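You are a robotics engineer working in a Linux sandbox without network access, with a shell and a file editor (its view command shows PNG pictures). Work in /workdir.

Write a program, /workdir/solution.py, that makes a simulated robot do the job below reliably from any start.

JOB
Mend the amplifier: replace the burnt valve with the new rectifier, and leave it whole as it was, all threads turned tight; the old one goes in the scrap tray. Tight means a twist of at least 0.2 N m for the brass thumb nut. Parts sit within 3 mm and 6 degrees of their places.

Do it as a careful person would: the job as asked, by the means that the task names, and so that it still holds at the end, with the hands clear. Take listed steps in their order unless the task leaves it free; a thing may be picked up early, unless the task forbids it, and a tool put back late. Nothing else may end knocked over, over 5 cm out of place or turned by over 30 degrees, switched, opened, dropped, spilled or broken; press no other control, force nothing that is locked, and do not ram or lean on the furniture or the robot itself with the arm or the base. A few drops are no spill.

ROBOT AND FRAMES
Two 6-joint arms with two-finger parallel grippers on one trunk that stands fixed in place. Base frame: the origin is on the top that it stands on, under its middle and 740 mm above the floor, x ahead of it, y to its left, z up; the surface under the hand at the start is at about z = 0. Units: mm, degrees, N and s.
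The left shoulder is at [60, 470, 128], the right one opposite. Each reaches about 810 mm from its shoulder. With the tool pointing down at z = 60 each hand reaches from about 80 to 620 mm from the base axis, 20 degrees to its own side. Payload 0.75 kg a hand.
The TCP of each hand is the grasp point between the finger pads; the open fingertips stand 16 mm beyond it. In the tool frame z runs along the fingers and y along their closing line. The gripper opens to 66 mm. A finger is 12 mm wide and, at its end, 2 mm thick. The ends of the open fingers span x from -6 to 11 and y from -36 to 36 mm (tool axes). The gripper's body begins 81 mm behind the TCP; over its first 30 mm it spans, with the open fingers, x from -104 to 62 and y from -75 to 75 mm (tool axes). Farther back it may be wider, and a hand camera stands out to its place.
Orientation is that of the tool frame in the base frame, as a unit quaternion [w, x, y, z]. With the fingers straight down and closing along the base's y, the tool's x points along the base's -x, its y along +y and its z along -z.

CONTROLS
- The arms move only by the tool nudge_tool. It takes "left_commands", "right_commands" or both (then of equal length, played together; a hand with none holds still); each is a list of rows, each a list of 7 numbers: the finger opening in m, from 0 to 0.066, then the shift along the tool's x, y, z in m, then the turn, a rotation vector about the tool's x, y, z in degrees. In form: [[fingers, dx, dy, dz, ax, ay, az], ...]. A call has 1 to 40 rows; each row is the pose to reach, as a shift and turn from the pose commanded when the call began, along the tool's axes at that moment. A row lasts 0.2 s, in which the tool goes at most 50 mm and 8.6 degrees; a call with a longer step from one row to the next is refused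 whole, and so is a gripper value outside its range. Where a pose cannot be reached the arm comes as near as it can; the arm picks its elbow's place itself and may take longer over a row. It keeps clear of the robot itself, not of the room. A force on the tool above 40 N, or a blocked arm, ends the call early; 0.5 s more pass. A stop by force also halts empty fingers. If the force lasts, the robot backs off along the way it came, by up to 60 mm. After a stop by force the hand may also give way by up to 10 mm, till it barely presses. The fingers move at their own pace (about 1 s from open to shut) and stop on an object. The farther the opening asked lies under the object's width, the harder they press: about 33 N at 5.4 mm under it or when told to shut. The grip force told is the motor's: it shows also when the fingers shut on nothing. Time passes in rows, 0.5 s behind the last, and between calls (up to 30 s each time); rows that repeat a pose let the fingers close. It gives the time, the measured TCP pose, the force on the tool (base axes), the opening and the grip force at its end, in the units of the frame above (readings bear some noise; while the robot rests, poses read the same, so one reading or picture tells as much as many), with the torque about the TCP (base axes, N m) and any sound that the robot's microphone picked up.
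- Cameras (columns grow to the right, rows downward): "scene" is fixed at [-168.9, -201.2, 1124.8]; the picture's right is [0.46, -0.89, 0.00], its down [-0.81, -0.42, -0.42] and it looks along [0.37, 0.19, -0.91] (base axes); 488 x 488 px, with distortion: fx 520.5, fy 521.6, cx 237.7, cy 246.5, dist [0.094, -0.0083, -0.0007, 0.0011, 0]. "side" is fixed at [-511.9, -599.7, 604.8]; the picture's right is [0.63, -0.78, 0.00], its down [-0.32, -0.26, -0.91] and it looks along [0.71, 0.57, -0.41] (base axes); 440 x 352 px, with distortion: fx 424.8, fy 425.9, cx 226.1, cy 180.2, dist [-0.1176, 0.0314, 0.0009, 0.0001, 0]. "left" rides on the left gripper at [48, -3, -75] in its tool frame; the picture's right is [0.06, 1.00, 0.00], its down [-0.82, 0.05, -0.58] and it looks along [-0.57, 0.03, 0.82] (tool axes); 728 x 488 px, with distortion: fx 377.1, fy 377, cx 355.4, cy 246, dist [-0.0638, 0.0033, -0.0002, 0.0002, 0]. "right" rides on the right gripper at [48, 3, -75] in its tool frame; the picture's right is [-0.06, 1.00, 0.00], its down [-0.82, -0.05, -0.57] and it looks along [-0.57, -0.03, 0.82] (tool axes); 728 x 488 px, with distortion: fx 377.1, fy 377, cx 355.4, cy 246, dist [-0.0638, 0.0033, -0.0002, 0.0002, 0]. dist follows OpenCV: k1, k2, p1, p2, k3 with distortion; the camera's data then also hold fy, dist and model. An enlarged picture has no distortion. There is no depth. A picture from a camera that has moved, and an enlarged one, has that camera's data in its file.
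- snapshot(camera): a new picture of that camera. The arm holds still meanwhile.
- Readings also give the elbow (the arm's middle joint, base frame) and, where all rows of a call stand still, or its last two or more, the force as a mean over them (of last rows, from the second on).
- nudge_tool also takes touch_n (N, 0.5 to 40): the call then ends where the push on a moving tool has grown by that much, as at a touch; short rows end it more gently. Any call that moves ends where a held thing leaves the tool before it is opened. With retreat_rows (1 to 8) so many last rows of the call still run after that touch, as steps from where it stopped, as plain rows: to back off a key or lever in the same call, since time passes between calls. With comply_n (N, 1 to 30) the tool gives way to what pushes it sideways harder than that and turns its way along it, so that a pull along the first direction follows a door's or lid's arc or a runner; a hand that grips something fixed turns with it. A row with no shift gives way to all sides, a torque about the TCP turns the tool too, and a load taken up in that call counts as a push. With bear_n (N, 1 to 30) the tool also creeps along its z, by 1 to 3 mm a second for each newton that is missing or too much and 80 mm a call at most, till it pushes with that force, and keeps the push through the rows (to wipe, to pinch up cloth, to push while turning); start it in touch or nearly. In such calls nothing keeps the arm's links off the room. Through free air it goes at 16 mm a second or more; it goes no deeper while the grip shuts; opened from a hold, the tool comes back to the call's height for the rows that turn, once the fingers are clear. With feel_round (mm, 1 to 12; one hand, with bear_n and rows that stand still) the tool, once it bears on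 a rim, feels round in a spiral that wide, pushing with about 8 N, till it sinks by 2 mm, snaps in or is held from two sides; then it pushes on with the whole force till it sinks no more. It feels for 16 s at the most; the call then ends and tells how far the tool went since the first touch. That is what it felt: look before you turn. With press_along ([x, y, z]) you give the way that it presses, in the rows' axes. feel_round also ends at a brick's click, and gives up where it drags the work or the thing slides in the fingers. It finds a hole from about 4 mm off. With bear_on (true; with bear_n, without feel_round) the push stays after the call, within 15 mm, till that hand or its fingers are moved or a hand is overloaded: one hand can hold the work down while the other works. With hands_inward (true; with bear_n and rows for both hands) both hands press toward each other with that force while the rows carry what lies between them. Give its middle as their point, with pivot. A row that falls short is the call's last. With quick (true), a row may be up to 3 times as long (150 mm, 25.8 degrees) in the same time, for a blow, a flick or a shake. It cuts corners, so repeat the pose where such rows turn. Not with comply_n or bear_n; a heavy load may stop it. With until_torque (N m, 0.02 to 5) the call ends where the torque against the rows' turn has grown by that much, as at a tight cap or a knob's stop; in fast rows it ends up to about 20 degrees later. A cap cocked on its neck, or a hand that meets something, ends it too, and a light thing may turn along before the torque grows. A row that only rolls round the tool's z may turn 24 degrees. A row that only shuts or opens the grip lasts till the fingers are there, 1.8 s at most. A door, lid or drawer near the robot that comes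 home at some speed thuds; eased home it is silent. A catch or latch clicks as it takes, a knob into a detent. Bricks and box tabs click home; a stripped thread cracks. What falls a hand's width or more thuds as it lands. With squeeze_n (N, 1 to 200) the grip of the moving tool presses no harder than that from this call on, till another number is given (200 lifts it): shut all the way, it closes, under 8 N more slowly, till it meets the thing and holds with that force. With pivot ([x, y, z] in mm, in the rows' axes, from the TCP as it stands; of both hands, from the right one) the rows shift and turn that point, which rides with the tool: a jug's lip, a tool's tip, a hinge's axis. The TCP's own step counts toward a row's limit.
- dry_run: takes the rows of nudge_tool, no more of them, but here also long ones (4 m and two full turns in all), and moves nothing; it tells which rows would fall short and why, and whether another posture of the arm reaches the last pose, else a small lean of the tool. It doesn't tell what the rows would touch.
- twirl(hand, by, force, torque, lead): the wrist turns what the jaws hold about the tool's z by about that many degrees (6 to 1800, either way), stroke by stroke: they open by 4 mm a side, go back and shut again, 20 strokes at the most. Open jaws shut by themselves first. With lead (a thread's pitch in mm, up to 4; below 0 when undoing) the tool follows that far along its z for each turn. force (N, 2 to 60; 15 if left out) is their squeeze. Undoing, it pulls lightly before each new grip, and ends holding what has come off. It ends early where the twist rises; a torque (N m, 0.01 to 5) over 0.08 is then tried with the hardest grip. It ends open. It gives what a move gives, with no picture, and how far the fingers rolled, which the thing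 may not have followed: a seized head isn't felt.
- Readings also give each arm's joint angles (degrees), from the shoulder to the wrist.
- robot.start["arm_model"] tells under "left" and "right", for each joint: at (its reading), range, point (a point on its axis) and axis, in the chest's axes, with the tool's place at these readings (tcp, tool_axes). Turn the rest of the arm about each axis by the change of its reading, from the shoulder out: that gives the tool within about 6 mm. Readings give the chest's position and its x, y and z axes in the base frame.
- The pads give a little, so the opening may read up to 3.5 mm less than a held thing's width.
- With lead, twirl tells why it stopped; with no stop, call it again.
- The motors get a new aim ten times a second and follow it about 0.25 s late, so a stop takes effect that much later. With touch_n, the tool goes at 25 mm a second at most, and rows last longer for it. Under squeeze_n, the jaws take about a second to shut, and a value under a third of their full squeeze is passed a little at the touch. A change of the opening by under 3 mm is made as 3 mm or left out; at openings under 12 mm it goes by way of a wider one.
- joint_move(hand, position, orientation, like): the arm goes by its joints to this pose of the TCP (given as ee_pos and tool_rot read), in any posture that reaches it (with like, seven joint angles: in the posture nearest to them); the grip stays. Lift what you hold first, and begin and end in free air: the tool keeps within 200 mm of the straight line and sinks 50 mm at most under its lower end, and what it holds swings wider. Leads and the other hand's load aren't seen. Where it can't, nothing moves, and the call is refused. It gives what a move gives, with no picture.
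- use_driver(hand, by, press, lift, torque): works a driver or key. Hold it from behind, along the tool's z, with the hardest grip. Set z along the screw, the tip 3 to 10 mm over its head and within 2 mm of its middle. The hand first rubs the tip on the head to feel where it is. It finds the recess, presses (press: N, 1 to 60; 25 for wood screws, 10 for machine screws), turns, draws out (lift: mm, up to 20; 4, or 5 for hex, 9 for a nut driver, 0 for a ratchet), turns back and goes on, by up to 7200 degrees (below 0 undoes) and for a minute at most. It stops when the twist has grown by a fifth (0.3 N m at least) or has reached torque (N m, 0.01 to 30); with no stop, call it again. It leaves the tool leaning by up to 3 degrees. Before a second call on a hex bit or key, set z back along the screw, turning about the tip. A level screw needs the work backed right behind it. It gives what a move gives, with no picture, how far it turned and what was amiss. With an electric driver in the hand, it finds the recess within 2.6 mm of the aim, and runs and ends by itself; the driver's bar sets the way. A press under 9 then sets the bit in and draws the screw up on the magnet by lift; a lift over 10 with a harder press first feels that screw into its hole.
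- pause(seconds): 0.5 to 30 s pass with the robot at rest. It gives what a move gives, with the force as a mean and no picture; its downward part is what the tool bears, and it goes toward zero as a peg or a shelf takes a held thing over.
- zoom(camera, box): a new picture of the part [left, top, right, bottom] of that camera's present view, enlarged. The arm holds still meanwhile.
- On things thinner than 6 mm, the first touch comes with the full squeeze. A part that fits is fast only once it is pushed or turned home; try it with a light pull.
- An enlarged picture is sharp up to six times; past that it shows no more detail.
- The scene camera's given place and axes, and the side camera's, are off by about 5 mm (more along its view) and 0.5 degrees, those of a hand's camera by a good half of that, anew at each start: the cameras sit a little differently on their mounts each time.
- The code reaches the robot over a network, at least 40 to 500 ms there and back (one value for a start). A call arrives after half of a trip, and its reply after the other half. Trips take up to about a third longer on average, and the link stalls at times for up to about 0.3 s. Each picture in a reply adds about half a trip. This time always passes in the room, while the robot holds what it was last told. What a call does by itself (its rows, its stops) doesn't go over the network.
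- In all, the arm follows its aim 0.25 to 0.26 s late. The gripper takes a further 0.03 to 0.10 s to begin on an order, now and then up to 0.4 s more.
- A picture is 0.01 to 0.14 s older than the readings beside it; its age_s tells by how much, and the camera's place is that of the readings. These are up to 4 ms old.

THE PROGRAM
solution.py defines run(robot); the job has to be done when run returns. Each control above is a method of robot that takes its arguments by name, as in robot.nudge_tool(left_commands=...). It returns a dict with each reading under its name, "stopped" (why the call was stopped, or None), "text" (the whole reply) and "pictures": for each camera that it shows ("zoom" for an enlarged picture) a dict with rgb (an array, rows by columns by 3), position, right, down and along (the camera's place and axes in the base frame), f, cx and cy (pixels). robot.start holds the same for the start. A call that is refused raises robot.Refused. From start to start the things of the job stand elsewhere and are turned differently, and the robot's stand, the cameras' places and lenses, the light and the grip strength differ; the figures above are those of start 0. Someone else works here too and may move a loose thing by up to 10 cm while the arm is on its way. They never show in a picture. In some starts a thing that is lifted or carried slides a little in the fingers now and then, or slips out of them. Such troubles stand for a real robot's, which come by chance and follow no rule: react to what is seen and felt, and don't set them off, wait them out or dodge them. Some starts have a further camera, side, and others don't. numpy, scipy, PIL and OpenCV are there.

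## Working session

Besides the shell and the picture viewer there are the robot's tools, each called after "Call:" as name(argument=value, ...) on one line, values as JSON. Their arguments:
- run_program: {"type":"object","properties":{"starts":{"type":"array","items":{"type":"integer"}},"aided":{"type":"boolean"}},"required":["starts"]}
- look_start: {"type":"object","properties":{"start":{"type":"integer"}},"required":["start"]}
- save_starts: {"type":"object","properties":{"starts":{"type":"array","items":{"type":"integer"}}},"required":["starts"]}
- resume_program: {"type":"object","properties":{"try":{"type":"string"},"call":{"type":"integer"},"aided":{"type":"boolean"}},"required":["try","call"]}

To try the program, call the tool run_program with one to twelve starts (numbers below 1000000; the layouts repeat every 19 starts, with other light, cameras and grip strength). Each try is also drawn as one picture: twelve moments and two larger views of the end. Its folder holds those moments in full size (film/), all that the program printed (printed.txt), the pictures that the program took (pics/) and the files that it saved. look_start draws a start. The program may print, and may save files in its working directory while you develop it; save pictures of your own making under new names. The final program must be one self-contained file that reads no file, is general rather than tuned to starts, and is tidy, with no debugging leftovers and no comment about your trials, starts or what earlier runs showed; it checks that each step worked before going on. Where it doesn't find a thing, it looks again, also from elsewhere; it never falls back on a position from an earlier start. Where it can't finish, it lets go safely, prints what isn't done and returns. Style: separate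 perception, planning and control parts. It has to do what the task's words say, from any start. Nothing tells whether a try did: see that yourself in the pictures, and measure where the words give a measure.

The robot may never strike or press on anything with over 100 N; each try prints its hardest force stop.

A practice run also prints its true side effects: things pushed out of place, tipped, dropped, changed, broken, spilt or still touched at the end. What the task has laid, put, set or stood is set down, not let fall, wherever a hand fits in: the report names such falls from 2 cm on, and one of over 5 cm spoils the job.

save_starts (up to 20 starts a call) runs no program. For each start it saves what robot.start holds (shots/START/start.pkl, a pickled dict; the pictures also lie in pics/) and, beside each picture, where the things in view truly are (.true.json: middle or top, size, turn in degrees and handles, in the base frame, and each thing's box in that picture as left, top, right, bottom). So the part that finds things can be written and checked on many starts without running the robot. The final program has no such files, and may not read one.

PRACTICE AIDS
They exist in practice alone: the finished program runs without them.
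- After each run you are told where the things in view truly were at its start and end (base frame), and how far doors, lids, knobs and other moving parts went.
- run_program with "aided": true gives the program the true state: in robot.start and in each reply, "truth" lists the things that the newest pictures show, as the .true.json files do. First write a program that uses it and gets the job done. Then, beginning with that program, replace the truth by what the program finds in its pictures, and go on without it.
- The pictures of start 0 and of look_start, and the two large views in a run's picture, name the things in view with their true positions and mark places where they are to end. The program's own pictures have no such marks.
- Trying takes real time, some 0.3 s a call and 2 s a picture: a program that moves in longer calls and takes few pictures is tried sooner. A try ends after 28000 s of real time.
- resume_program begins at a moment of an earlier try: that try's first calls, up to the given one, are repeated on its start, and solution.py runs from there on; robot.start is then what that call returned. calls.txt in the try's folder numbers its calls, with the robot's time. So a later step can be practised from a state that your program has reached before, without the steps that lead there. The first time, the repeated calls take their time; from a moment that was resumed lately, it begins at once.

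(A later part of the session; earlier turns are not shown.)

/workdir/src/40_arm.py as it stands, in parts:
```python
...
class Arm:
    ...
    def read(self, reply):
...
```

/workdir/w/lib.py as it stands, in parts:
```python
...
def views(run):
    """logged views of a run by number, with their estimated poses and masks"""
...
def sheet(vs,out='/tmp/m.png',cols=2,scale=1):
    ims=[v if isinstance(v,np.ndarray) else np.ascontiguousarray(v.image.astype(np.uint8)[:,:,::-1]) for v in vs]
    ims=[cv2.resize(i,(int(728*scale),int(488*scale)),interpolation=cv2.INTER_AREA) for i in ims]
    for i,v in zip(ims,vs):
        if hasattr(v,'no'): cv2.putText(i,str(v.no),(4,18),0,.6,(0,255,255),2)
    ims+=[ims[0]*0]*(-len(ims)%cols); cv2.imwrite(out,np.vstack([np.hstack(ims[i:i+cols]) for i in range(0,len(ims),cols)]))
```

```bash
cd /workdir; sed -n 290,540p src/60_job*; cat w/e.py; cat w/lib.py; cat w/lg.sh
```

```text
            raise Trouble("the left camera does not make out the cage")
        right.held = inverse(right.pose) @ T
        return np.linalg.norm(difference(T, guess)[:2])

    def lower_cage(self):
        """Lower the held cage over the valves, until its flanges lie on the deck."""
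        arm = self.right

        def settle(z, dx=0.0, dy=0.0, within=0.4):
            arm.settle(shifted(inverse(arm.held), (dx, dy, z)), carry(arm.held, DECK_Z * EZ), within, 0.3)

        self.check_hold(arm, self.sight(arm))
        self.watch_cage()
        settle(CAGE_LIFT, within=1.5)
        arm.move(shifted(inverse(arm.held), 20 * EZ), pace=8.0)
        for dx, dy in ((0, 0), (0, 0), (0, 2), (0, -2), (2, 0), (-2, 0)):
            for _ in range(3):
                settle(18, dx, dy)
                if self.watch_cage() < 0.8:
                    break
            settle(17, dx, dy)
            if arm.touch_down(shifted(inverse(arm.held), (dx, dy, 0)), 12, 7) < 3:
                return
            arm.relax()
            arm.move(shifted(inverse(arm.held), 20 * EZ), pace=5.0)
        raise Trouble("the cage does not go over its studs")

    def put_cage_on(self):
        arm, cage = self.right, self.cage
        if arm.load is None:
            self.alone(arm)
            self.take_cage()
        self.lift_cage()
        self.check_hold(arm, self.sight(arm))
        self.room.put("room for the cage", np.eye(4), [((-85, -135, 0), (85, 135, 450))])
        watch = look_pose(self.left, self.room, (0, STUD_Y, 90), 300, -55, 60)
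        self.room.take("room for the cage")
        self.travel(self.left, needed(watch, "place to watch the cage from"), OPEN)
        self.sight(self.left, True)
        self.travel(arm, shifted(inverse(arm.held), (CAGE_LIFT + 3) * EZ))
        self.lower_cage()
        self.let_go(arm, OPEN, np.eye(4))
        arm.move(backed(arm.pose, 50), pace=12.0)
        self.rest(self.left)
        self.check_cage(arm)

    def check_cage(self, arm):
        """See that the cage lies flat in its place, and note how it sits on its studs."""
        self.travel(arm, needed(look_pose(arm, self.room, (0, -60, 70), 280, 70), "place to look from"))
        view = arm.look()
        seen = arm.sight(self.amplifier, view.without(self.cage.points, 8))
        if not seen or not self.spot(self.cage, view.at(arm.pose @ arm.mount)):
            raise Trouble("the cage is not seen in its place")
        ends = [(0, end * STUD_Y, DECK_Z) for end in (-1, 1)]
        if abs(carry(self.cage.pose, ends) - ends).max() > 3.5:
            raise Trouble("the cage does not lie flat in its place")
        self.amplifier.cage = shifted(level(self.cage.pose), -self.cage.pose[2, 3] * EZ)

    # ---- the valves

    @property
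    def seat(self):
        return seated_valve(self.socket)

    def in_socket(self, valve):
        return valve.upright and np.linalg.norm(valve.pose[:3, 3] - self.seat[:3, 3]) < 9

    def take_standing(self, arm, valve):
        """Take an upright valve from above, with the grip that will suit it in the socket."""
        def plan():
            grip = socket_grip(arm, self.room, self.seat, valve)
            return valve.pose @ needed(grip, f"grip for the {valve.name}"), 42

        grip = self.approach(arm, valve, plan, 50)
        if not valve.upright or not (valve.keyed or valve.burnt):
            raise Trouble(f"the {valve.name} has been moved")
        self.close_in(arm, grip, 42)
        arm.settle(grip, within=0.5)
        self.grasp(arm, valve, gently=True)

    def take_lying(self, arm, valve, for_standing):
        def plan():
            grip = lying_grip(arm, self.room, valve, for_standing) if for_standing else None
            return needed(grip or lying_grip(arm, self.room, valve, False), f"grip for the {valve.name}")

        grip = self.approach(arm, valve, plan, 50)
        self.close_in(arm, grip, 28)
        self.grasp(arm, valve)
        valve.keyed = False
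        arm.move(shifted(arm.pose, 40 * EZ), pace=10.0)
        self.check_hold(arm, arm.look())

    def pull_out(self, arm):
        start = arm.pose
        for force in range(8, 40, 2):
            rise = arm.place[2] - start[2, 3]
            if rise > PIN_LENGTH + 2:
                arm.relax()
                arm.move(shifted(start, 32 * EZ), pace=10.0)
                return
            arm.strain(shifted(start, rise * EZ), force, 0.6)
        self.let_go(arm, 36, self.seat)
        raise Trouble("the burnt valve does not come out")

    def scrap_burnt_valve(self):
        arm, valve, tray = self.alone(self.right), self.burnt, self.tray
        if self.socket is None:
            view = self.look_at(arm, (0, 0, 90), 240, 0, True)
            self.socket = needed(find_burnt_socket(view), "burnt valve")
            self.note(valve, self.seat)
            self.amplifier.valves.remove(self.socket)
            self.note_valves()
        if arm.load is None:
            if valve.lost:
                self.search(arm, valve)
            if self.in_tray(valve):
                return
            plugged = self.in_socket(valve)
            self.take_standing(arm, valve) if valve.upright else self.take_lying(arm, valve, False)
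            if plugged:
                self.pull_out(arm)
                arm.move(needed(socket_porch(arm, self.room, self.seat @ inverse(arm.held)), "way out"))
        if tray.lost or not self.spot(tray, self.look_at(arm, tray.middle, 340)):
            self.search(arm, tray)
        self.lay_down(arm, [(tray.middle, bearing(tray.pose[:3, 1]) + half) for half in (0, 180)], tray)
        view = self.look_at(arm, tray.middle, 260)
        if not self.spot(valve, view) or not self.spot(tray, view) or not self.in_tray(valve):
            raise Trouble("the burnt valve is not seen in the scrap tray")

    def in_tray(self, valve):
        x, y, z = carry(inverse(self.tray.pose), valve.middle)
        return abs(x) < 42 and abs(y) < 62 and z < 28

    def find_stripe(self, arm, valve):
        """Look at a standing valve from several sides, until its stripe shows."""
        place, points = valve.pose[:3, 3], hand_points(OPEN)
        for swing in (0, 120, -120, 60, -60, 180):
            facing = bearing(place - arm.shoulder) + swing
            goal = hand_pose(place + 125 * EZ - 50 * heading(facing), facing)
            if ease(arm, [goal], self.room, points) < 0.3:
                continue
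            self.travel(arm, goal, OPEN)
            if not self.spot(valve, self.sight(arm)) or not valve.upright:
                raise Trouble("the rectifier does not stand where it was set down")
            view = arm.look_closely(carry(valve.pose, 40 * EZ), 50)
            T, _ = refit([view], valve_model, level(valve.pose), [2, 2, 2, 0, 0, 0], 12, 3)
            stripe = stripe_bearing(view, T)
            if stripe is not None:
                self.note(valve, T @ spin(stripe + 180))
                valve.keyed = True
                return
        raise Trouble("the rectifier's stripe is not seen")

    def plug_in(self, arm):
        """Carry the held rectifier over its socket, find the holes with its pins and push it home."""
        def seated(dx=0.0, dy=0.0, twist=0.0):
            return shifted(self.seat, (dx, dy, 0)) @ spin(twist) @ inverse(arm.held)

        def height():
            return (arm.pose @ arm.held)[2, 3] - self.seat[2, 3]

        if np.linalg.norm((arm.pose @ arm.held - self.seat)[:2, 3]) > 10:
            self.travel(arm, needed(socket_porch(arm, self.room, seated()), "way to the socket"))
            self.check_hold(arm, self.sight(arm))
        arm.move(shifted(seated(), 28 * EZ), pace=12.0)
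        for offset in ((0, 0, 0), (0, 0, 0), (0, 0, 7), (0, 0, -7), (1.2, 0, 0), (-1.2, 0, 0), (0, 1.2, 0), (0, -1.2, 0)):
            arm.settle(shifted(seated(*offset), 20 * EZ), arm.held[:3, 3], 0.8)
            self.check_hold(arm, self.sight(arm, True), (45 * EZ, 45))
            arm.settle(shifted(seated(*offset), 17 * EZ), arm.held[:3, 3])
            arm.touch_down(seated(*offset), 13, -6, 12)
            for force in range(9, 37, 3):
                arm.strain(shifted(seated(*offset), (height() - 1) * EZ), -force)
                if height() < 3 or (force >= 15 and height() > 10.5):
                    break
            if height() < 3:
                arm.strain(seated(*offset), -force - 3)
                return
            arm.relax()
            arm.move(shifted(arm.pose, (22 - height()) * EZ), pace=5.0)
        self.rectifier.keyed = False
        raise Trouble("the rectifier does not go into its socket")

    def put_rectifier_in(self):
        valve = self.rectifier
        for _ in range(14):
            arm = next((arm for arm in self.arms if arm.load is valve), None)
            if arm is None:
                arm = self.alone(min(self.arms, key=lambda arm: np.linalg.norm(valve.middle - arm.shoulder + 60 * EY)))
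                if valve.lost:
                    self.search(arm, valve)
                elif self.in_socket(valve) and valve.pose[2, 3] < self.seat[2, 3] + 3.5:
                    self.amplifier.valves.add(self.socket)
                    self.room.take(valve.name)
                    return self.note_valves()
                elif not valve.upright:
                    self.take_lying(arm, valve, True)
                elif not valve.keyed:
                    self.find_stripe(arm, valve)
                else:
                    self.take_standing(arm, valve)
                    arm.move(shifted(arm.pose, 25 * EZ), pace=10.0)
            elif valve.keyed:
                self.plug_in(arm)
                self.let_go(arm, 36)
                arm.move(shifted(arm.pose, 50 * EZ), pace=10.0)
                self.spot(valve, self.look_at(arm, self.seat[:3, 3] + 30 * EZ, 200, -20, True))
            else:
                self.stand_up(arm)
        raise Trouble("the rectifier is not in its socket")

    def stand_up(self, arm):
        """Stand the held rectifier on its pins; if this grip does not allow it, lay it where another will."""
        place = standing_place(arm, self.room, self.mat)
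        if place is not None:
            return self.set_down(arm, place, 60, 70)
        spots = mat_spots(self.room, self.mat, arm.shoulder, 450, 70)
        spots = sorted(spots, key=lambda spot: abs(np.linalg.norm((spot - arm.shoulder)[:2]) - 350))[:12]
        self.lay_down(arm, [(spot, bearing(arm.shoulder - spot) + swing) for swing in (0, 45, -45) for spot in spots])
        self.spot(self.rectifier, self.sight(arm))

    # ---- the end

    def leave(self):
        """Put down whatever a hand still holds, and take the hands clear."""
        for arm in self.arms:
            with contextlib.suppress(Trouble):
                if arm.load is self.cage:
                    self.take_cage_off()
                elif isinstance(arm.load, Nut):
                    self.take_nut_off(arm)
                elif arm.load is not None:
                    arm.load.keyed = False
                    self.stand_up(arm)
            with contextlib.suppress(Trouble):
                self.rest(arm)


def run(robot):
    repair = Repair(robot)
    steps = repair.steps()
    for number, (_, action) in enumerate(steps):
        try:
            repair.persist(action)
        except Trouble as trouble:
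            print(f"Stopped: {trouble}. Not done: {'; '.join(name for name, _ in steps[number:])}.")
            break
    repair.leave()
import sys, traceback, functools
class D: f=None; depth=0; robot=None; rep=None; step=0; views=[]; notes=[]; fit=None; A=None
def say(*a):
    D.f.write('%4d %5.0f '%(D.robot.n,D.robot.clock)+' '*D.depth+' '.join(str(x) for x in a)+'\n'); D.f.flush()
def fmt(x):
    if isinstance(x,Arm): return x.side[0].upper()
    if isinstance(x,Part): return x.name
    if isinstance(x,View): return 'pic%d'%getattr(x,'no',-1)
    if isinstance(x,Fit): return 'fit(%.2f/%d x=%s)'%(x.support,x.count,x.x.round(1))
    if isinstance(x,np.ndarray) and x.shape==(4,4): return 'T(%s b%.1f z%s)'%(x[:3,3].round(1),bearing(x[:3,0]),(x[:3,2]*[57.3,57.3,1]).round(1))
    if isinstance(x,np.ndarray): return str(x.round(1)) if x.size<8 else 'arr'
    if isinstance(x,(float,np.floating)): return '%.2f'%x
    if isinstance(x,(tuple,list)): return '('+','.join(fmt(v) for v in x)+')' if len(x)<5 else 'list%d'%len(x)
    if callable(x) or isinstance(x,(Room,Mat,Workbench)): return ''
    return str(x)
def keep(tag):
    pickle.dump((D.robot.n,D.robot.truth,D.step,_enc(D.rep,{})),open('st_%04d_%s.pkl'%(D.robot.n,tag),'wb')); pickle.dump(D.views,open('views.pkl','wb'))
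def trace(owner,name,enter=True,state=False,after=None):
    f=getattr(owner,name) if owner else globals()[name]
    @functools.wraps(f)
    def g(*a,**k):
        if state: keep(name)
        if enter: say('>'+name,*[fmt(x) for x in a],*['%s=%s'%(n,fmt(x)) for n,x in k.items()])
        D.depth+=1; t=time.process_time()
        try: r=f(*a,**k)
        except Trouble as e:
            if not hasattr(e,'said'): e.said=1; say('!! TROUBLE',e)
            raise
        finally: D.depth-=1
        t=time.process_time()-t
        if after or r is not None or not enter: say('='+name,*([] if enter else [fmt(x) for x in a]),'->',fmt(r),after(*a) if after else '','cpu%.0f'%t if t>3 else '')
        return r
    setattr(owner,name,g) if owner else globals().__setitem__(name,g)
def truth_of(part):
    n={'left thumb nut':'nut+1','right thumb nut':'nut-1','stand':'valve stand'}.get(part.name,part.name); t=D.robot.truth.get(n)
    if t is None or D.A is None or part.pose is None: return ''
    return 'mid %s true %s yaw %s tilt %s'%(part.middle.round(1),(np.array(t['centre'])-D.A),t['yaw'],t['tilt'])
def instrument():
    for n in 'take_cage set_down lay_down plug_in start_nut screw_down tighten lower_cage find_stripe take_standing take_lying stand_up pull_out take_nut lift_nut search'.split(): trace(Repair,n,state=True)
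    for n in 'travel rest look_at approach close_in grasp let_go calibrate nut_height reach_nut unscrew wrench lift_cage watch_cage check_cage leave'.split(): trace(Repair,n)
    trace(Repair,'spot',False,after=lambda s,p,v:truth_of(p))
    trace(Repair,'check_hold',True,after=lambda s,a,*r:'held '+fmt(a.held)+' at '+fmt(a.pose@a.held))
    for n in 'settle touch_down tug strain'.split(): trace(Arm,n)
    for n in 'find_amplifier find_leaflet find_burnt_socket stripe_bearing nut_place cage_grip cage_place socket_grip socket_porch lying_grip standing_place nut_grip'.split(): trace(None,n,False)
    fe=fit_edges
    def fit_edges2(*a,**k): D.fit=r=fe(*a,**k); D.notes.append('%.2f/%d'%(r.support,r.count)); return r
    globals()['fit_edges']=fit_edges2
    def fits(): r=' '.join(D.notes[-12:]); D.notes=[]; return r
    for cls,n in ((Arm,'sight'),(Arm,'calibrate_mount')):
        def wrap_(f,n):
            def g(a,*r):
                D.notes=[]; T=a.pose@a.mount; ok=f(a,*r); say(n,fmt(a),ok,fits(),'moved',difference(a.pose@a.mount,T).round(1))
                if n=='sight' and D.views[-1]['no']==r[1].no: D.views[-1].update(pose=a.pose@a.mount,hand=a.pose,sighted=ok)
                return ok
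            return g
        setattr(cls,n,wrap_(getattr(cls,n),n))
    for n in('spot','check_hold','nut_height','watch_cage'):
        def wrap2(f):
            def g(*a,**k):
                D.notes=[]
                try: return f(*a,**k)
                finally: say('  fits',fits())
            return g
        setattr(Repair,n,wrap2(getattr(Repair,n)))
    av=Arm.view
    def view(a,p):
        v=av(a,p); v.no=D.robot.pics; D.views.append(dict(no=v.no,call=D.robot.n,side=a.side,pose=v.pose,hand=a.pose,width=a.width,load=a.load and a.load.name,held=a.held,pos=np.array(p['position']),f=p['f'],amp=copy.deepcopy(D.rep.amplifier.__dict__),truth=dict(D.robot.truth),parts={q.name:q.pose for q in [D.rep.cage,D.rep.burnt,D.rep.rectifier,D.rep.tray,*D.rep.nuts.values()]})); say('pic',v.no,a.side,'zoom' if p['f']>450 else ''); return v
    Arm.view=view
    rd=Arm.read; last={}
    def read(a,r):
        rd(a,r)
        if D.rep is None: return
        T=a.pose; ex=[l for l in a.text.split('\n') if l.startswith('heard')]
        say('.',a.side[0],T[:3,3].round(1),'z',(T[:2,2]*57.3).round(1),'f%.1f'%bearing(-T[:3,0]),'F',a.force,'Tz %.2f'%a.torque[2],'w',a.width,'gf',a.grip_force,a.stopped or '',*ex)
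    Arm.read=read
    rc=Repair.recover
    def recover(s):
        e=sys.exc_info(); msg='%d: %s @%s'%(D.robot.n,e[1],'>'.join(f.name for f in traceback.extract_tb(e[2]) if f.name not in('g','persist','<lambda>'))); say('RECOVER',msg); print(msg); rc(s); keep('recovered')
    Repair.recover=recover
STOP=globals().get('STOP',99)
def run(robot):
    D.robot=robot=Spy(robot); D.f=open('log.txt','w'); instrument()
    first,rep=restore(robot) if 'STATE' in globals() else (0,Repair(robot))
    D.rep=rep
    if 'valve stand' in robot.truth and 'amplifier chassis' in robot.truth: D.A=np.r_[np.array(robot.truth['amplifier chassis']['centre'][:2])-[40,0],0]
    try:
        for D.step,(name,act) in enumerate(rep.steps()):
            if D.step<first: continue
            if D.step>STOP: return
            say('#### STEP',D.step,name); keep('step%d'%D.step)
            try: rep.persist(act)
            except Trouble as t: print('STOPPED in',name,':',t); break
        else: print('ALL STEPS DONE')
        rep.leave()
    except Exception:
        say(traceback.format_exc()); print(traceback.format_exc()[-700:])
    finally:
        print('calls',robot.n,'pics',robot.pics,'clock',robot.clock); keep('end')
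import glob,sys,pickle,json,os,time
src=''.join(open(f).read() for f in sorted(glob.glob('/workdir/src/*.py')))+open('/workdir/w/dev.py').read()
exec(compile(src,'src','exec'),globals())
def load_state(f):
    n,t,k,o=pickle.load(open(f,'rb')); return _dec(o,None,{})
def load_pic(f):
    f=f[:-4] if f.endswith('.png') else f
    d=json.load(open(f+'.json')); d['rgb']=cv2.imread(f+'.png')[:,:,::-1]; return d
def draw(view,model,T,im=None,col=(255,0,255),k=1):
    im=np.ascontiguousarray(view.image.astype(np.uint8)[:,:,::-1]) if im is None else im
    rows,px,n=seen_edges(view,model,T)
    for p in px: cv2.circle(im,(int(p[0]*16),int(p[1]*16)),int(14*k),col,-1,cv2.LINE_AA,4)
    return im
sys.path.insert(0,'/workdir/w'); from mont import mont
exec(open('/workdir/w/steps.py').read())
class Fake: pass
def layout(s):
    T={}
    for f in glob.glob(f'/workdir/shots/{s}/pics/*.true.json'):
        for t in json.load(open(f))['things']: T[t['name']]=t
    st=pickle.load(open(f'/workdir/shots/{s}/start.pkl','rb')); A=np.r_[T['valve cage']['centre'][:2],0]
    arms=[Arm(None,k,st) for k in('left','right')]
    for a in arms: a.bench=pose(A)
    r=Fake(); r.truth=T; return st,T,A,arms,mkroom(r,A)
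def logged(run):
    L=pickle.load(open(f'/workdir/runs/{run}/log.pkl','rb')); fs=sorted([f for f in glob.glob(f'/workdir/runs/{run}/pics/*.png') if not f.split('/')[-1].startswith('000_')],key=lambda f:int(f.split('/')[-1].split('_')[0]))
    pos=[np.array(json.load(open(f[:-4]+'.json'))['f']) for f in fs]
    off=max(range(-1,4),key=lambda o:sum(0<=l[1]+o<len(fs) and (('zoom' in fs[l[1]+o])==('zoom' in l[0])) for l in L)+.1*o)
    out=[]
    for l in L:
        f=fs[l[1]+off]
        v=View(load_pic(f)).at(inverse(l[3])@l[2]); raw=v.at(l[2])
        for h in finger_hulls(max(l[4],0)): v=v.without(h,5*v.focal[0]/377)
        v=v.at(l[2]); v.raw=raw; v.hand=l[3]; v.tag=l[0]; v.more=l[5:]; v.file=f; out.append(v)
    return out
def views(run):
    """logged views of a run by number, with their estimated poses and masks"""
    L=pickle.load(open(f'/workdir/runs/{run}/views.pkl','rb')); fs={}
    for f in glob.glob(f'/workdir/runs/{run}/pics/*.png'):
        if not f.split('/')[-1].startswith('000_'): fs[f]=json.load(open(f[:-4]+'.json'))
    class V(dict):
        def __missing__(s,no):
            l=next(l for l in L if l['no']==no); ks=sorted(fs,key=lambda f:int(f.split('/')[-1].split('_')[0]))
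            c=[f for f in ks if np.allclose(fs[f]['position'],l['pos'],atol=.06) and abs(fs[f]['f']-l['f'])<1]
            f=min(c,key=lambda f:abs(int(f.split('/')[-1].split('_')[0])-no))
            v=View(load_pic(f)).at(inverse(l['hand'])@l['pose']); shape={'valve cage':Cage(),'rectifier':Valve('',0),'burnt valve':Valve('',1)}.get(l['load'],Nut(''))
            for h in finger_hulls(max(l['width'],0))+([carry(l['held'],shape.points)] if l['load'] else []): v=v.without(h,5*v.focal[0]/377)
            v=v.at(l['pose']); v.l=l; v.file=f; v.no=no; s[no]=v; return v
    out=V(); out.L=L; return out
def sheet(vs,out='/tmp/m.png',cols=2,scale=1):
    ims=[v if isinstance(v,np.ndarray) else np.ascontiguousarray(v.image.astype(np.uint8)[:,:,::-1]) for v in vs]
    ims=[cv2.resize(i,(int(728*scale),int(488*scale)),interpolation=cv2.INTER_AREA) for i in ims]
    for i,v in zip(ims,vs):
        if hasattr(v,'no'): cv2.putText(i,str(v.no),(4,18),0,.6,(0,255,255),2)
    ims+=[ims[0]*0]*(-len(ims)%cols); cv2.imwrite(out,np.vstack([np.hstack(ims[i:i+cols]) for i in range(0,len(ims),cols)]))
#!/bin/bash
# lg.sh run from to [grep -v pattern]
awk -v a=$2 -v b=$3 '$1>=a && $1<=b' /workdir/runs/$1/log.txt | grep -v "${4:-XXXX}" | sed 's/  */ /g; s/\[ /[/g; s/ \]/]/g' | cut -c1-${W:-190}
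```

```bash
cd /workdir; cat /tmp/vs.py; cat w/dev.py; cat w/build.py; ls runs | tail -8
```

```text
exec(open('/workdir/w/lib.py').read())
WARM=(-20,48),(0.3,1),(0.03,1)
def hsv(v,P):
    P=P[v.shows(P)]
    if len(P)<5: return np.full(3,np.nan)
    c=np.median(v.colours(P),0); h=cv2.cvtColor(c[None,None].astype(np.float32)/255,cv2.COLOR_RGB2HSV)[0,0]; h[0]=wrap(h[0]); return h
def dome(v,T):
    m=carry(T,SHOULDER*EZ); s=unit(v.eye-m); d=np.random.default_rng(0).normal(size=(400,3)); d=unit(d); d=d[(d@s>.35)&(d@T[:3,2]>.1)]; return m+d*GLASS_RADIUS
for run in sorted(glob.glob('/workdir/runs/023_*')):
    run=run.split('/')[-1]; V=views(run)
    for l in V.L:
        if l['f']>450 or 'amplifier chassis' not in l['truth']: continue
        A=np.r_[np.array(l['truth']['amplifier chassis']['centre'][:2])-[40,0],0]
        for name in('rectifier','burnt valve'):
            t=l['truth'].get(name)
            if t is None or l['load']==name or (name=='burnt valve' and l['amp']['cage'] is not None): continue
            c=np.array(t['centre'])-A
            if np.linalg.norm(c-l['pose'][:3,3])>450: continue
            v=V[l['no']]
            Ts=[pose(c-47*EZ)] if t['tilt']<10 else [lying(c,t['yaw']-90+k,c[2]) for k in(0,)]
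            T,fit=refit([v],valve_model,Ts[0],[3,3,2,.5,.5,0] if t['tilt']<10 else [3,3,3,5,5,0],12)
            if v.shows(carry(T,[(0,0,24),(0,0,60),(0,0,85)])).sum()<3 or behind(carry(T,[(0,0,24)]),v.eye,[CHASSIS]+CORES)[0]: continue
            base=valve_skin(v,T,15,33); rows,px,n=seen_edges(v,valve_model,T)
            print(run[-2:],l['no'],name[:4],'up' if t['tilt']<10 else 'ly','d%3d'%np.linalg.norm(c-v.eye),'a%3d'%angle_between(v.eye-c,T[:3,2]),'s%.2f e%.2f'%(fit.support,Slopes(v,2.).score(px,n,rows[:,9])),'base',hsv(v,base),'%.2f'%share_of(v,[WARM],base),'dome',hsv(v,dome(v,T)),'blk%.2f'%blackness(v,T),'med%.2f'%(np.median(v.image[~v.blind].max(-1))/255))

# ---------------- dev harness
import pickle, base64, zlib, time
np.set_printoptions(precision=2,suppress=True,linewidth=170)
class Spy:
    def __init__(s,robot): s.r=robot; s.start=robot.start; s.Refused=robot.Refused; s.n=0; s.pics=0; s.truth={}; s.clock=0; s.note(robot.start)
    def note(s,r):
        for t in r.get('truth') or []:
            n=t['name']
            if n=='brass thumb nut': n='nut%+d'%(1 if t['centre'][1]>s.mid() else -1)
            s.truth[n]=t
        s.clock=r.get('clock',s.clock); s.last=r
    def mid(s): return s.truth['valve stand']['centre'][1]-230 if 'valve stand' in s.truth else 10
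    def __getattr__(s,name):
        if name.startswith('__'): raise AttributeError(name)
        def call(**kw):
            r=getattr(s.r,name)(**kw); s.n+=1; s.pics+=name in('snapshot','zoom'); s.note(r); return r
        return call
def _mk(n): return object.__new__(globals()[n])
def _enc(o,memo):
    if isinstance(o,Spy): return ('@robot',)
    if type(o).__name__=='function': return ('@fn',o.__name__)
    if isinstance(o,Mat): return ('@mat',[(cv2.imencode('.png',(v.image[...,0]>200).astype(np.uint8)*255)[1].tobytes(),cv2.imencode('.png',v.blind.astype(np.uint8))[1].tobytes(),_enc(v,memo)) for v in o.views])
    if type(o).__name__ in globals() and hasattr(o,'__dict__') and not isinstance(o,type):
        if id(o) in memo: return ('@ref',id(o))
        memo[id(o)]=1; d=dict(o.__dict__)
        if isinstance(o,View): d['image']=None; d['blind']=None
        return ('@obj',id(o),type(o).__name__,_enc(d,memo))
    if isinstance(o,dict): return {k:_enc(v,memo) for k,v in o.items()}
    if isinstance(o,list): return [_enc(v,memo) for v in o]
    if isinstance(o,tuple): return ('@tuple',[_enc(v,memo) for v in o])
    return o
def _dec(o,robot,memo):
    if isinstance(o,tuple):
        if o[0]=='@robot': return robot
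        if o[0]=='@ref': return memo[o[1]]
        if o[0]=='@fn': return globals().get(o[1])
        if o[0]=='@mat':
            m=Mat()
            for im,bl,v in o[1]:
                v=_dec(v,robot,memo); v.image=np.dstack([cv2.imdecode(np.frombuffer(im,np.uint8),0).astype(np.float32)]*3); v.blind=cv2.imdecode(np.frombuffer(bl,np.uint8),0)>0; m.views.append(v)
            return m
        if o[0]=='@tuple': return tuple(_dec(v,robot,memo) for v in o[1])
        x=memo[o[1]]=_mk(o[2]); x.__dict__.update(_dec(o[3],robot,memo))
        if o[2]=='Box': x.model=box_model(TRAY if 'tray' in x.name else STAND)
        return x
    if isinstance(o,dict): return {k:_dec(v,robot,memo) for k,v in o.items()}
    if isinstance(o,list): return [_dec(v,robot,memo) for v in o]
    return o
def restore(robot):
    n,t,k,o=pickle.loads(zlib.decompress(base64.b64decode(STATE))); robot.n=n; robot.truth={**t,**robot.truth}; return k,_dec(o,robot,{})
import sys,glob,base64,zlib,pickle
src=''.join(open(f).read() for f in sorted(glob.glob('/workdir/src/*.py')))
if len(sys.argv)>1:
    src+=open('/workdir/w/dev.py').read()
    if len(sys.argv)>2: src+='\nSTATE=%r\n'%base64.b64encode(zlib.compress(open(sys.argv[2],'rb').read()))
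    src+=open(sys.argv[1]).read()
open('/workdir/solution.py','w').write(src.rstrip()+'\n')
import ast; ast.parse(src)
022_start5
022_start6
022_start7
022_start9
023_start19
023_start20
023_start26
023_start33
```

```bash
cd /workdir; export OMP_NUM_THREADS=1; cat > /tmp/ls.py <<'E'
exec(open('/workdir/w/lib.py').read())
for run in ('023_start19','023_start26','023_start33'):
    V=views(run)
    print(run,[(l['no'],l['side'][0],(l['load'] or '')[:3]) for l in V.L if l['f']<450][-45:])
E
python3 /tmp/ls.py; grep -n "STEP\|RECOVER" runs/023_start19/log.txt | cut -c1-200; grep -n "STEP\|RECOVER" runs/023_start33/log.txt | cut -c1-200; ls runs/023_start19/*.pkl | xargs -n1 basename | tr '\n' ' '
```

```text
023_start19 [(29, 'l', ''), (30, 'l', 'rec'), (31, 'l', 'rec'), (32, 'l', ''), (33, 'l', ''), (34, 'l', ''), (35, 'l', ''), (36, 'l', ''), (37, 'l', ''), (38, 'l', ''), (39, 'r', ''), (40, 'r', ''), (41, 'r', ''), (42, 'r', ''), (43, 'r', ''), (44, 'r', ''), (45, 'r', ''), (46, 'r', ''), (47, 'r', ''), (48, 'r', ''), (49, 'r', ''), (50, 'r', ''), (51, 'r', ''), (52, 'r', ''), (53, 'r', ''), (54, 'r', ''), (55, 'r', ''), (56, 'r', ''), (57, 'r', ''), (58, 'r', ''), (59, 'r', ''), (60, 'r', ''), (61, 'r', ''), (62, 'r', ''), (63, 'r', ''), (64, 'r', ''), (65, 'r', ''), (66, 'r', ''), (67, 'r', ''), (68, 'r', ''), (69, 'r', ''), (70, 'r', ''), (71, 'r', ''), (72, 'r', ''), (73, 'r', '')]
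023_start26 [(2, 'r', ''), (3, 'r', ''), (4, 'r', ''), (6, 'l', ''), (7, 'l', ''), (8, 'l', ''), (9, 'l', ''), (10, 'l', ''), (11, 'l', ''), (13, 'l', 'lef'), (14, 'l', ''), (15, 'r', ''), (16, 'r', ''), (18, 'r', 'rig'), (19, 'r', ''), (20, 'r', ''), (21, 'r', ''), (22, 'r', 'val'), (23, 'r', ''), (24, 'r', ''), (25, 'r', ''), (26, 'r', 'bur'), (27, 'r', 'bur'), (28, 'r', 'bur'), (29, 'r', 'bur'), (30, 'r', 'bur'), (31, 'r', 'bur'), (32, 'r', 'bur'), (33, 'r', 'bur'), (34, 'r', 'bur'), (35, 'r', 'bur'), (36, 'r', 'bur'), (37, 'r', 'bur'), (38, 'r', '')]
023_start33 [(19, 'r', ''), (20, 'r', ''), (21, 'r', ''), (22, 'r', 'val'), (23, 'r', ''), (24, 'r', ''), (25, 'r', ''), (26, 'r', ''), (27, 'r', ''), (28, 'r', 'bur'), (29, 'r', 'bur'), (30, 'r', ''), (31, 'l', ''), (32, 'l', 'rec'), (33, 'l', 'rec'), (34, 'l', ''), (35, 'l', ''), (36, 'l', 'rec'), (37, 'l', 'rec'), (38, 'l', ''), (39, 'l', ''), (40, 'l', ''), (41, 'l', ''), (42, 'l', ''), (43, 'l', ''), (44, 'l', ''), (45, 'l', ''), (46, 'l', ''), (47, 'l', ''), (48, 'l', ''), (49, 'l', ''), (50, 'l', ''), (51, 'l', ''), (52, 'l', ''), (53, 'l', ''), (54, 'l', ''), (55, 'l', ''), (56, 'l', ''), (57, 'l', ''), (58, 'l', ''), (59, 'l', ''), (60, 'l', ''), (61, 'l', ''), (62, 'l', ''), (63, 'l', '')]
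1:   0     0 #### STEP 0 find the amplifier
9:   2     3 #### STEP 1 look over the bench
69:  19    42 #### STEP 2 take the left thumb nut off
197:  91   283 #### STEP 3 take the right thumb nut off
295: 146   508 #### STEP 4 take the cage off
361: 174   548 #### STEP 5 put the burnt valve in the scrap tray
452: 215   617 #### STEP 6 put the new rectifier in
585: 262   699 RECOVER 262: the fingers have missed the rectifier @put_rectifier_in>take_lying>grasp
710: 298   784 RECOVER 298: the rectifier is nowhere to be seen @put_rectifier_in>search
748: 312   810 RECOVER 312: the fingers have missed the rectifier @put_rectifier_in>take_lying>grasp
872: 347   887 RECOVER 347: the rectifier is nowhere to be seen @put_rectifier_in>search
925: 364   919 RECOVER 364: the fingers have missed the rectifier @put_rectifier_in>take_lying>grasp
1:   0     0 #### STEP 0 find the amplifier
9:   2     6 #### STEP 1 look over the bench
69:  19    47 #### STEP 2 take the left thumb nut off
185:  81   314 #### STEP 3 take the right thumb nut off
281: 132   559 #### STEP 4 take the cage off
352: 165   625 #### STEP 5 put the burnt valve in the scrap tray
459: 211   705 #### STEP 6 put the new rectifier in
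581: 262   802 RECOVER 262: the rectifier does not stand where it was set down @put_rectifier_in>find_stripe
662: 284   838 RECOVER 284: the rectifier does not stand where it was set down @put_rectifier_in>find_stripe
711: 298   856 RECOVER 298: the rectifier does not stand where it was set down @put_rectifier_in>find_stripe
760: 312   874 RECOVER 312: the rectifier does not stand where it was set down @put_rectifier_in>find_stripe
809: 326   891 RECOVER 326: the rectifier does not stand where it was set down @put_rectifier_in>find_stripe
st_0000_step0.pkl st_0002_step1.pkl st_0019_step2.pkl st_0073_lift_nut.pkl st_0076_set_down.pkl st_0091_step3.pkl st_0127_lift_nut.pkl st_0130_set_down.pkl st_0146_step4.pkl st_0146_take_cage.pkl st_0158_set_down.pkl st_0174_step5.pkl st_0176_take_standing.pkl st_0189_pull_out.pkl st_0200_lay_down.pkl st_0215_step6.pkl st_0216_take_lying.pkl st_0225_set_down.pkl st_0225_stand_up.pkl st_0241_search.pkl st_0254_take_lying.pkl st_0266_recovered.pkl st_0266_search.pkl st_0302_recovered.pkl st_0302_search.pkl st_0304_take_lying.pkl st_0316_recovered.pkl st_0316_search.pkl st_0351_recovered.pkl st_0351_search.pkl st_0357_take_lying.pkl st_0368_recovered.pkl st_0369_end.pkl views.pkl 
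```

```bash
cd /workdir; export OMP_NUM_THREADS=1; cat > /tmp/a.py <<'E'
exec(open('/workdir/w/lib.py').read())
V=views('023_start19'); W=views('023_start33')
sheet([V[32],V[33],V[34],W[34],W[38],W[39],W[40],W[41],V[28]],cols=3,scale=.7)
E
python3 /tmp/a.py
```

```text
(no output)
```

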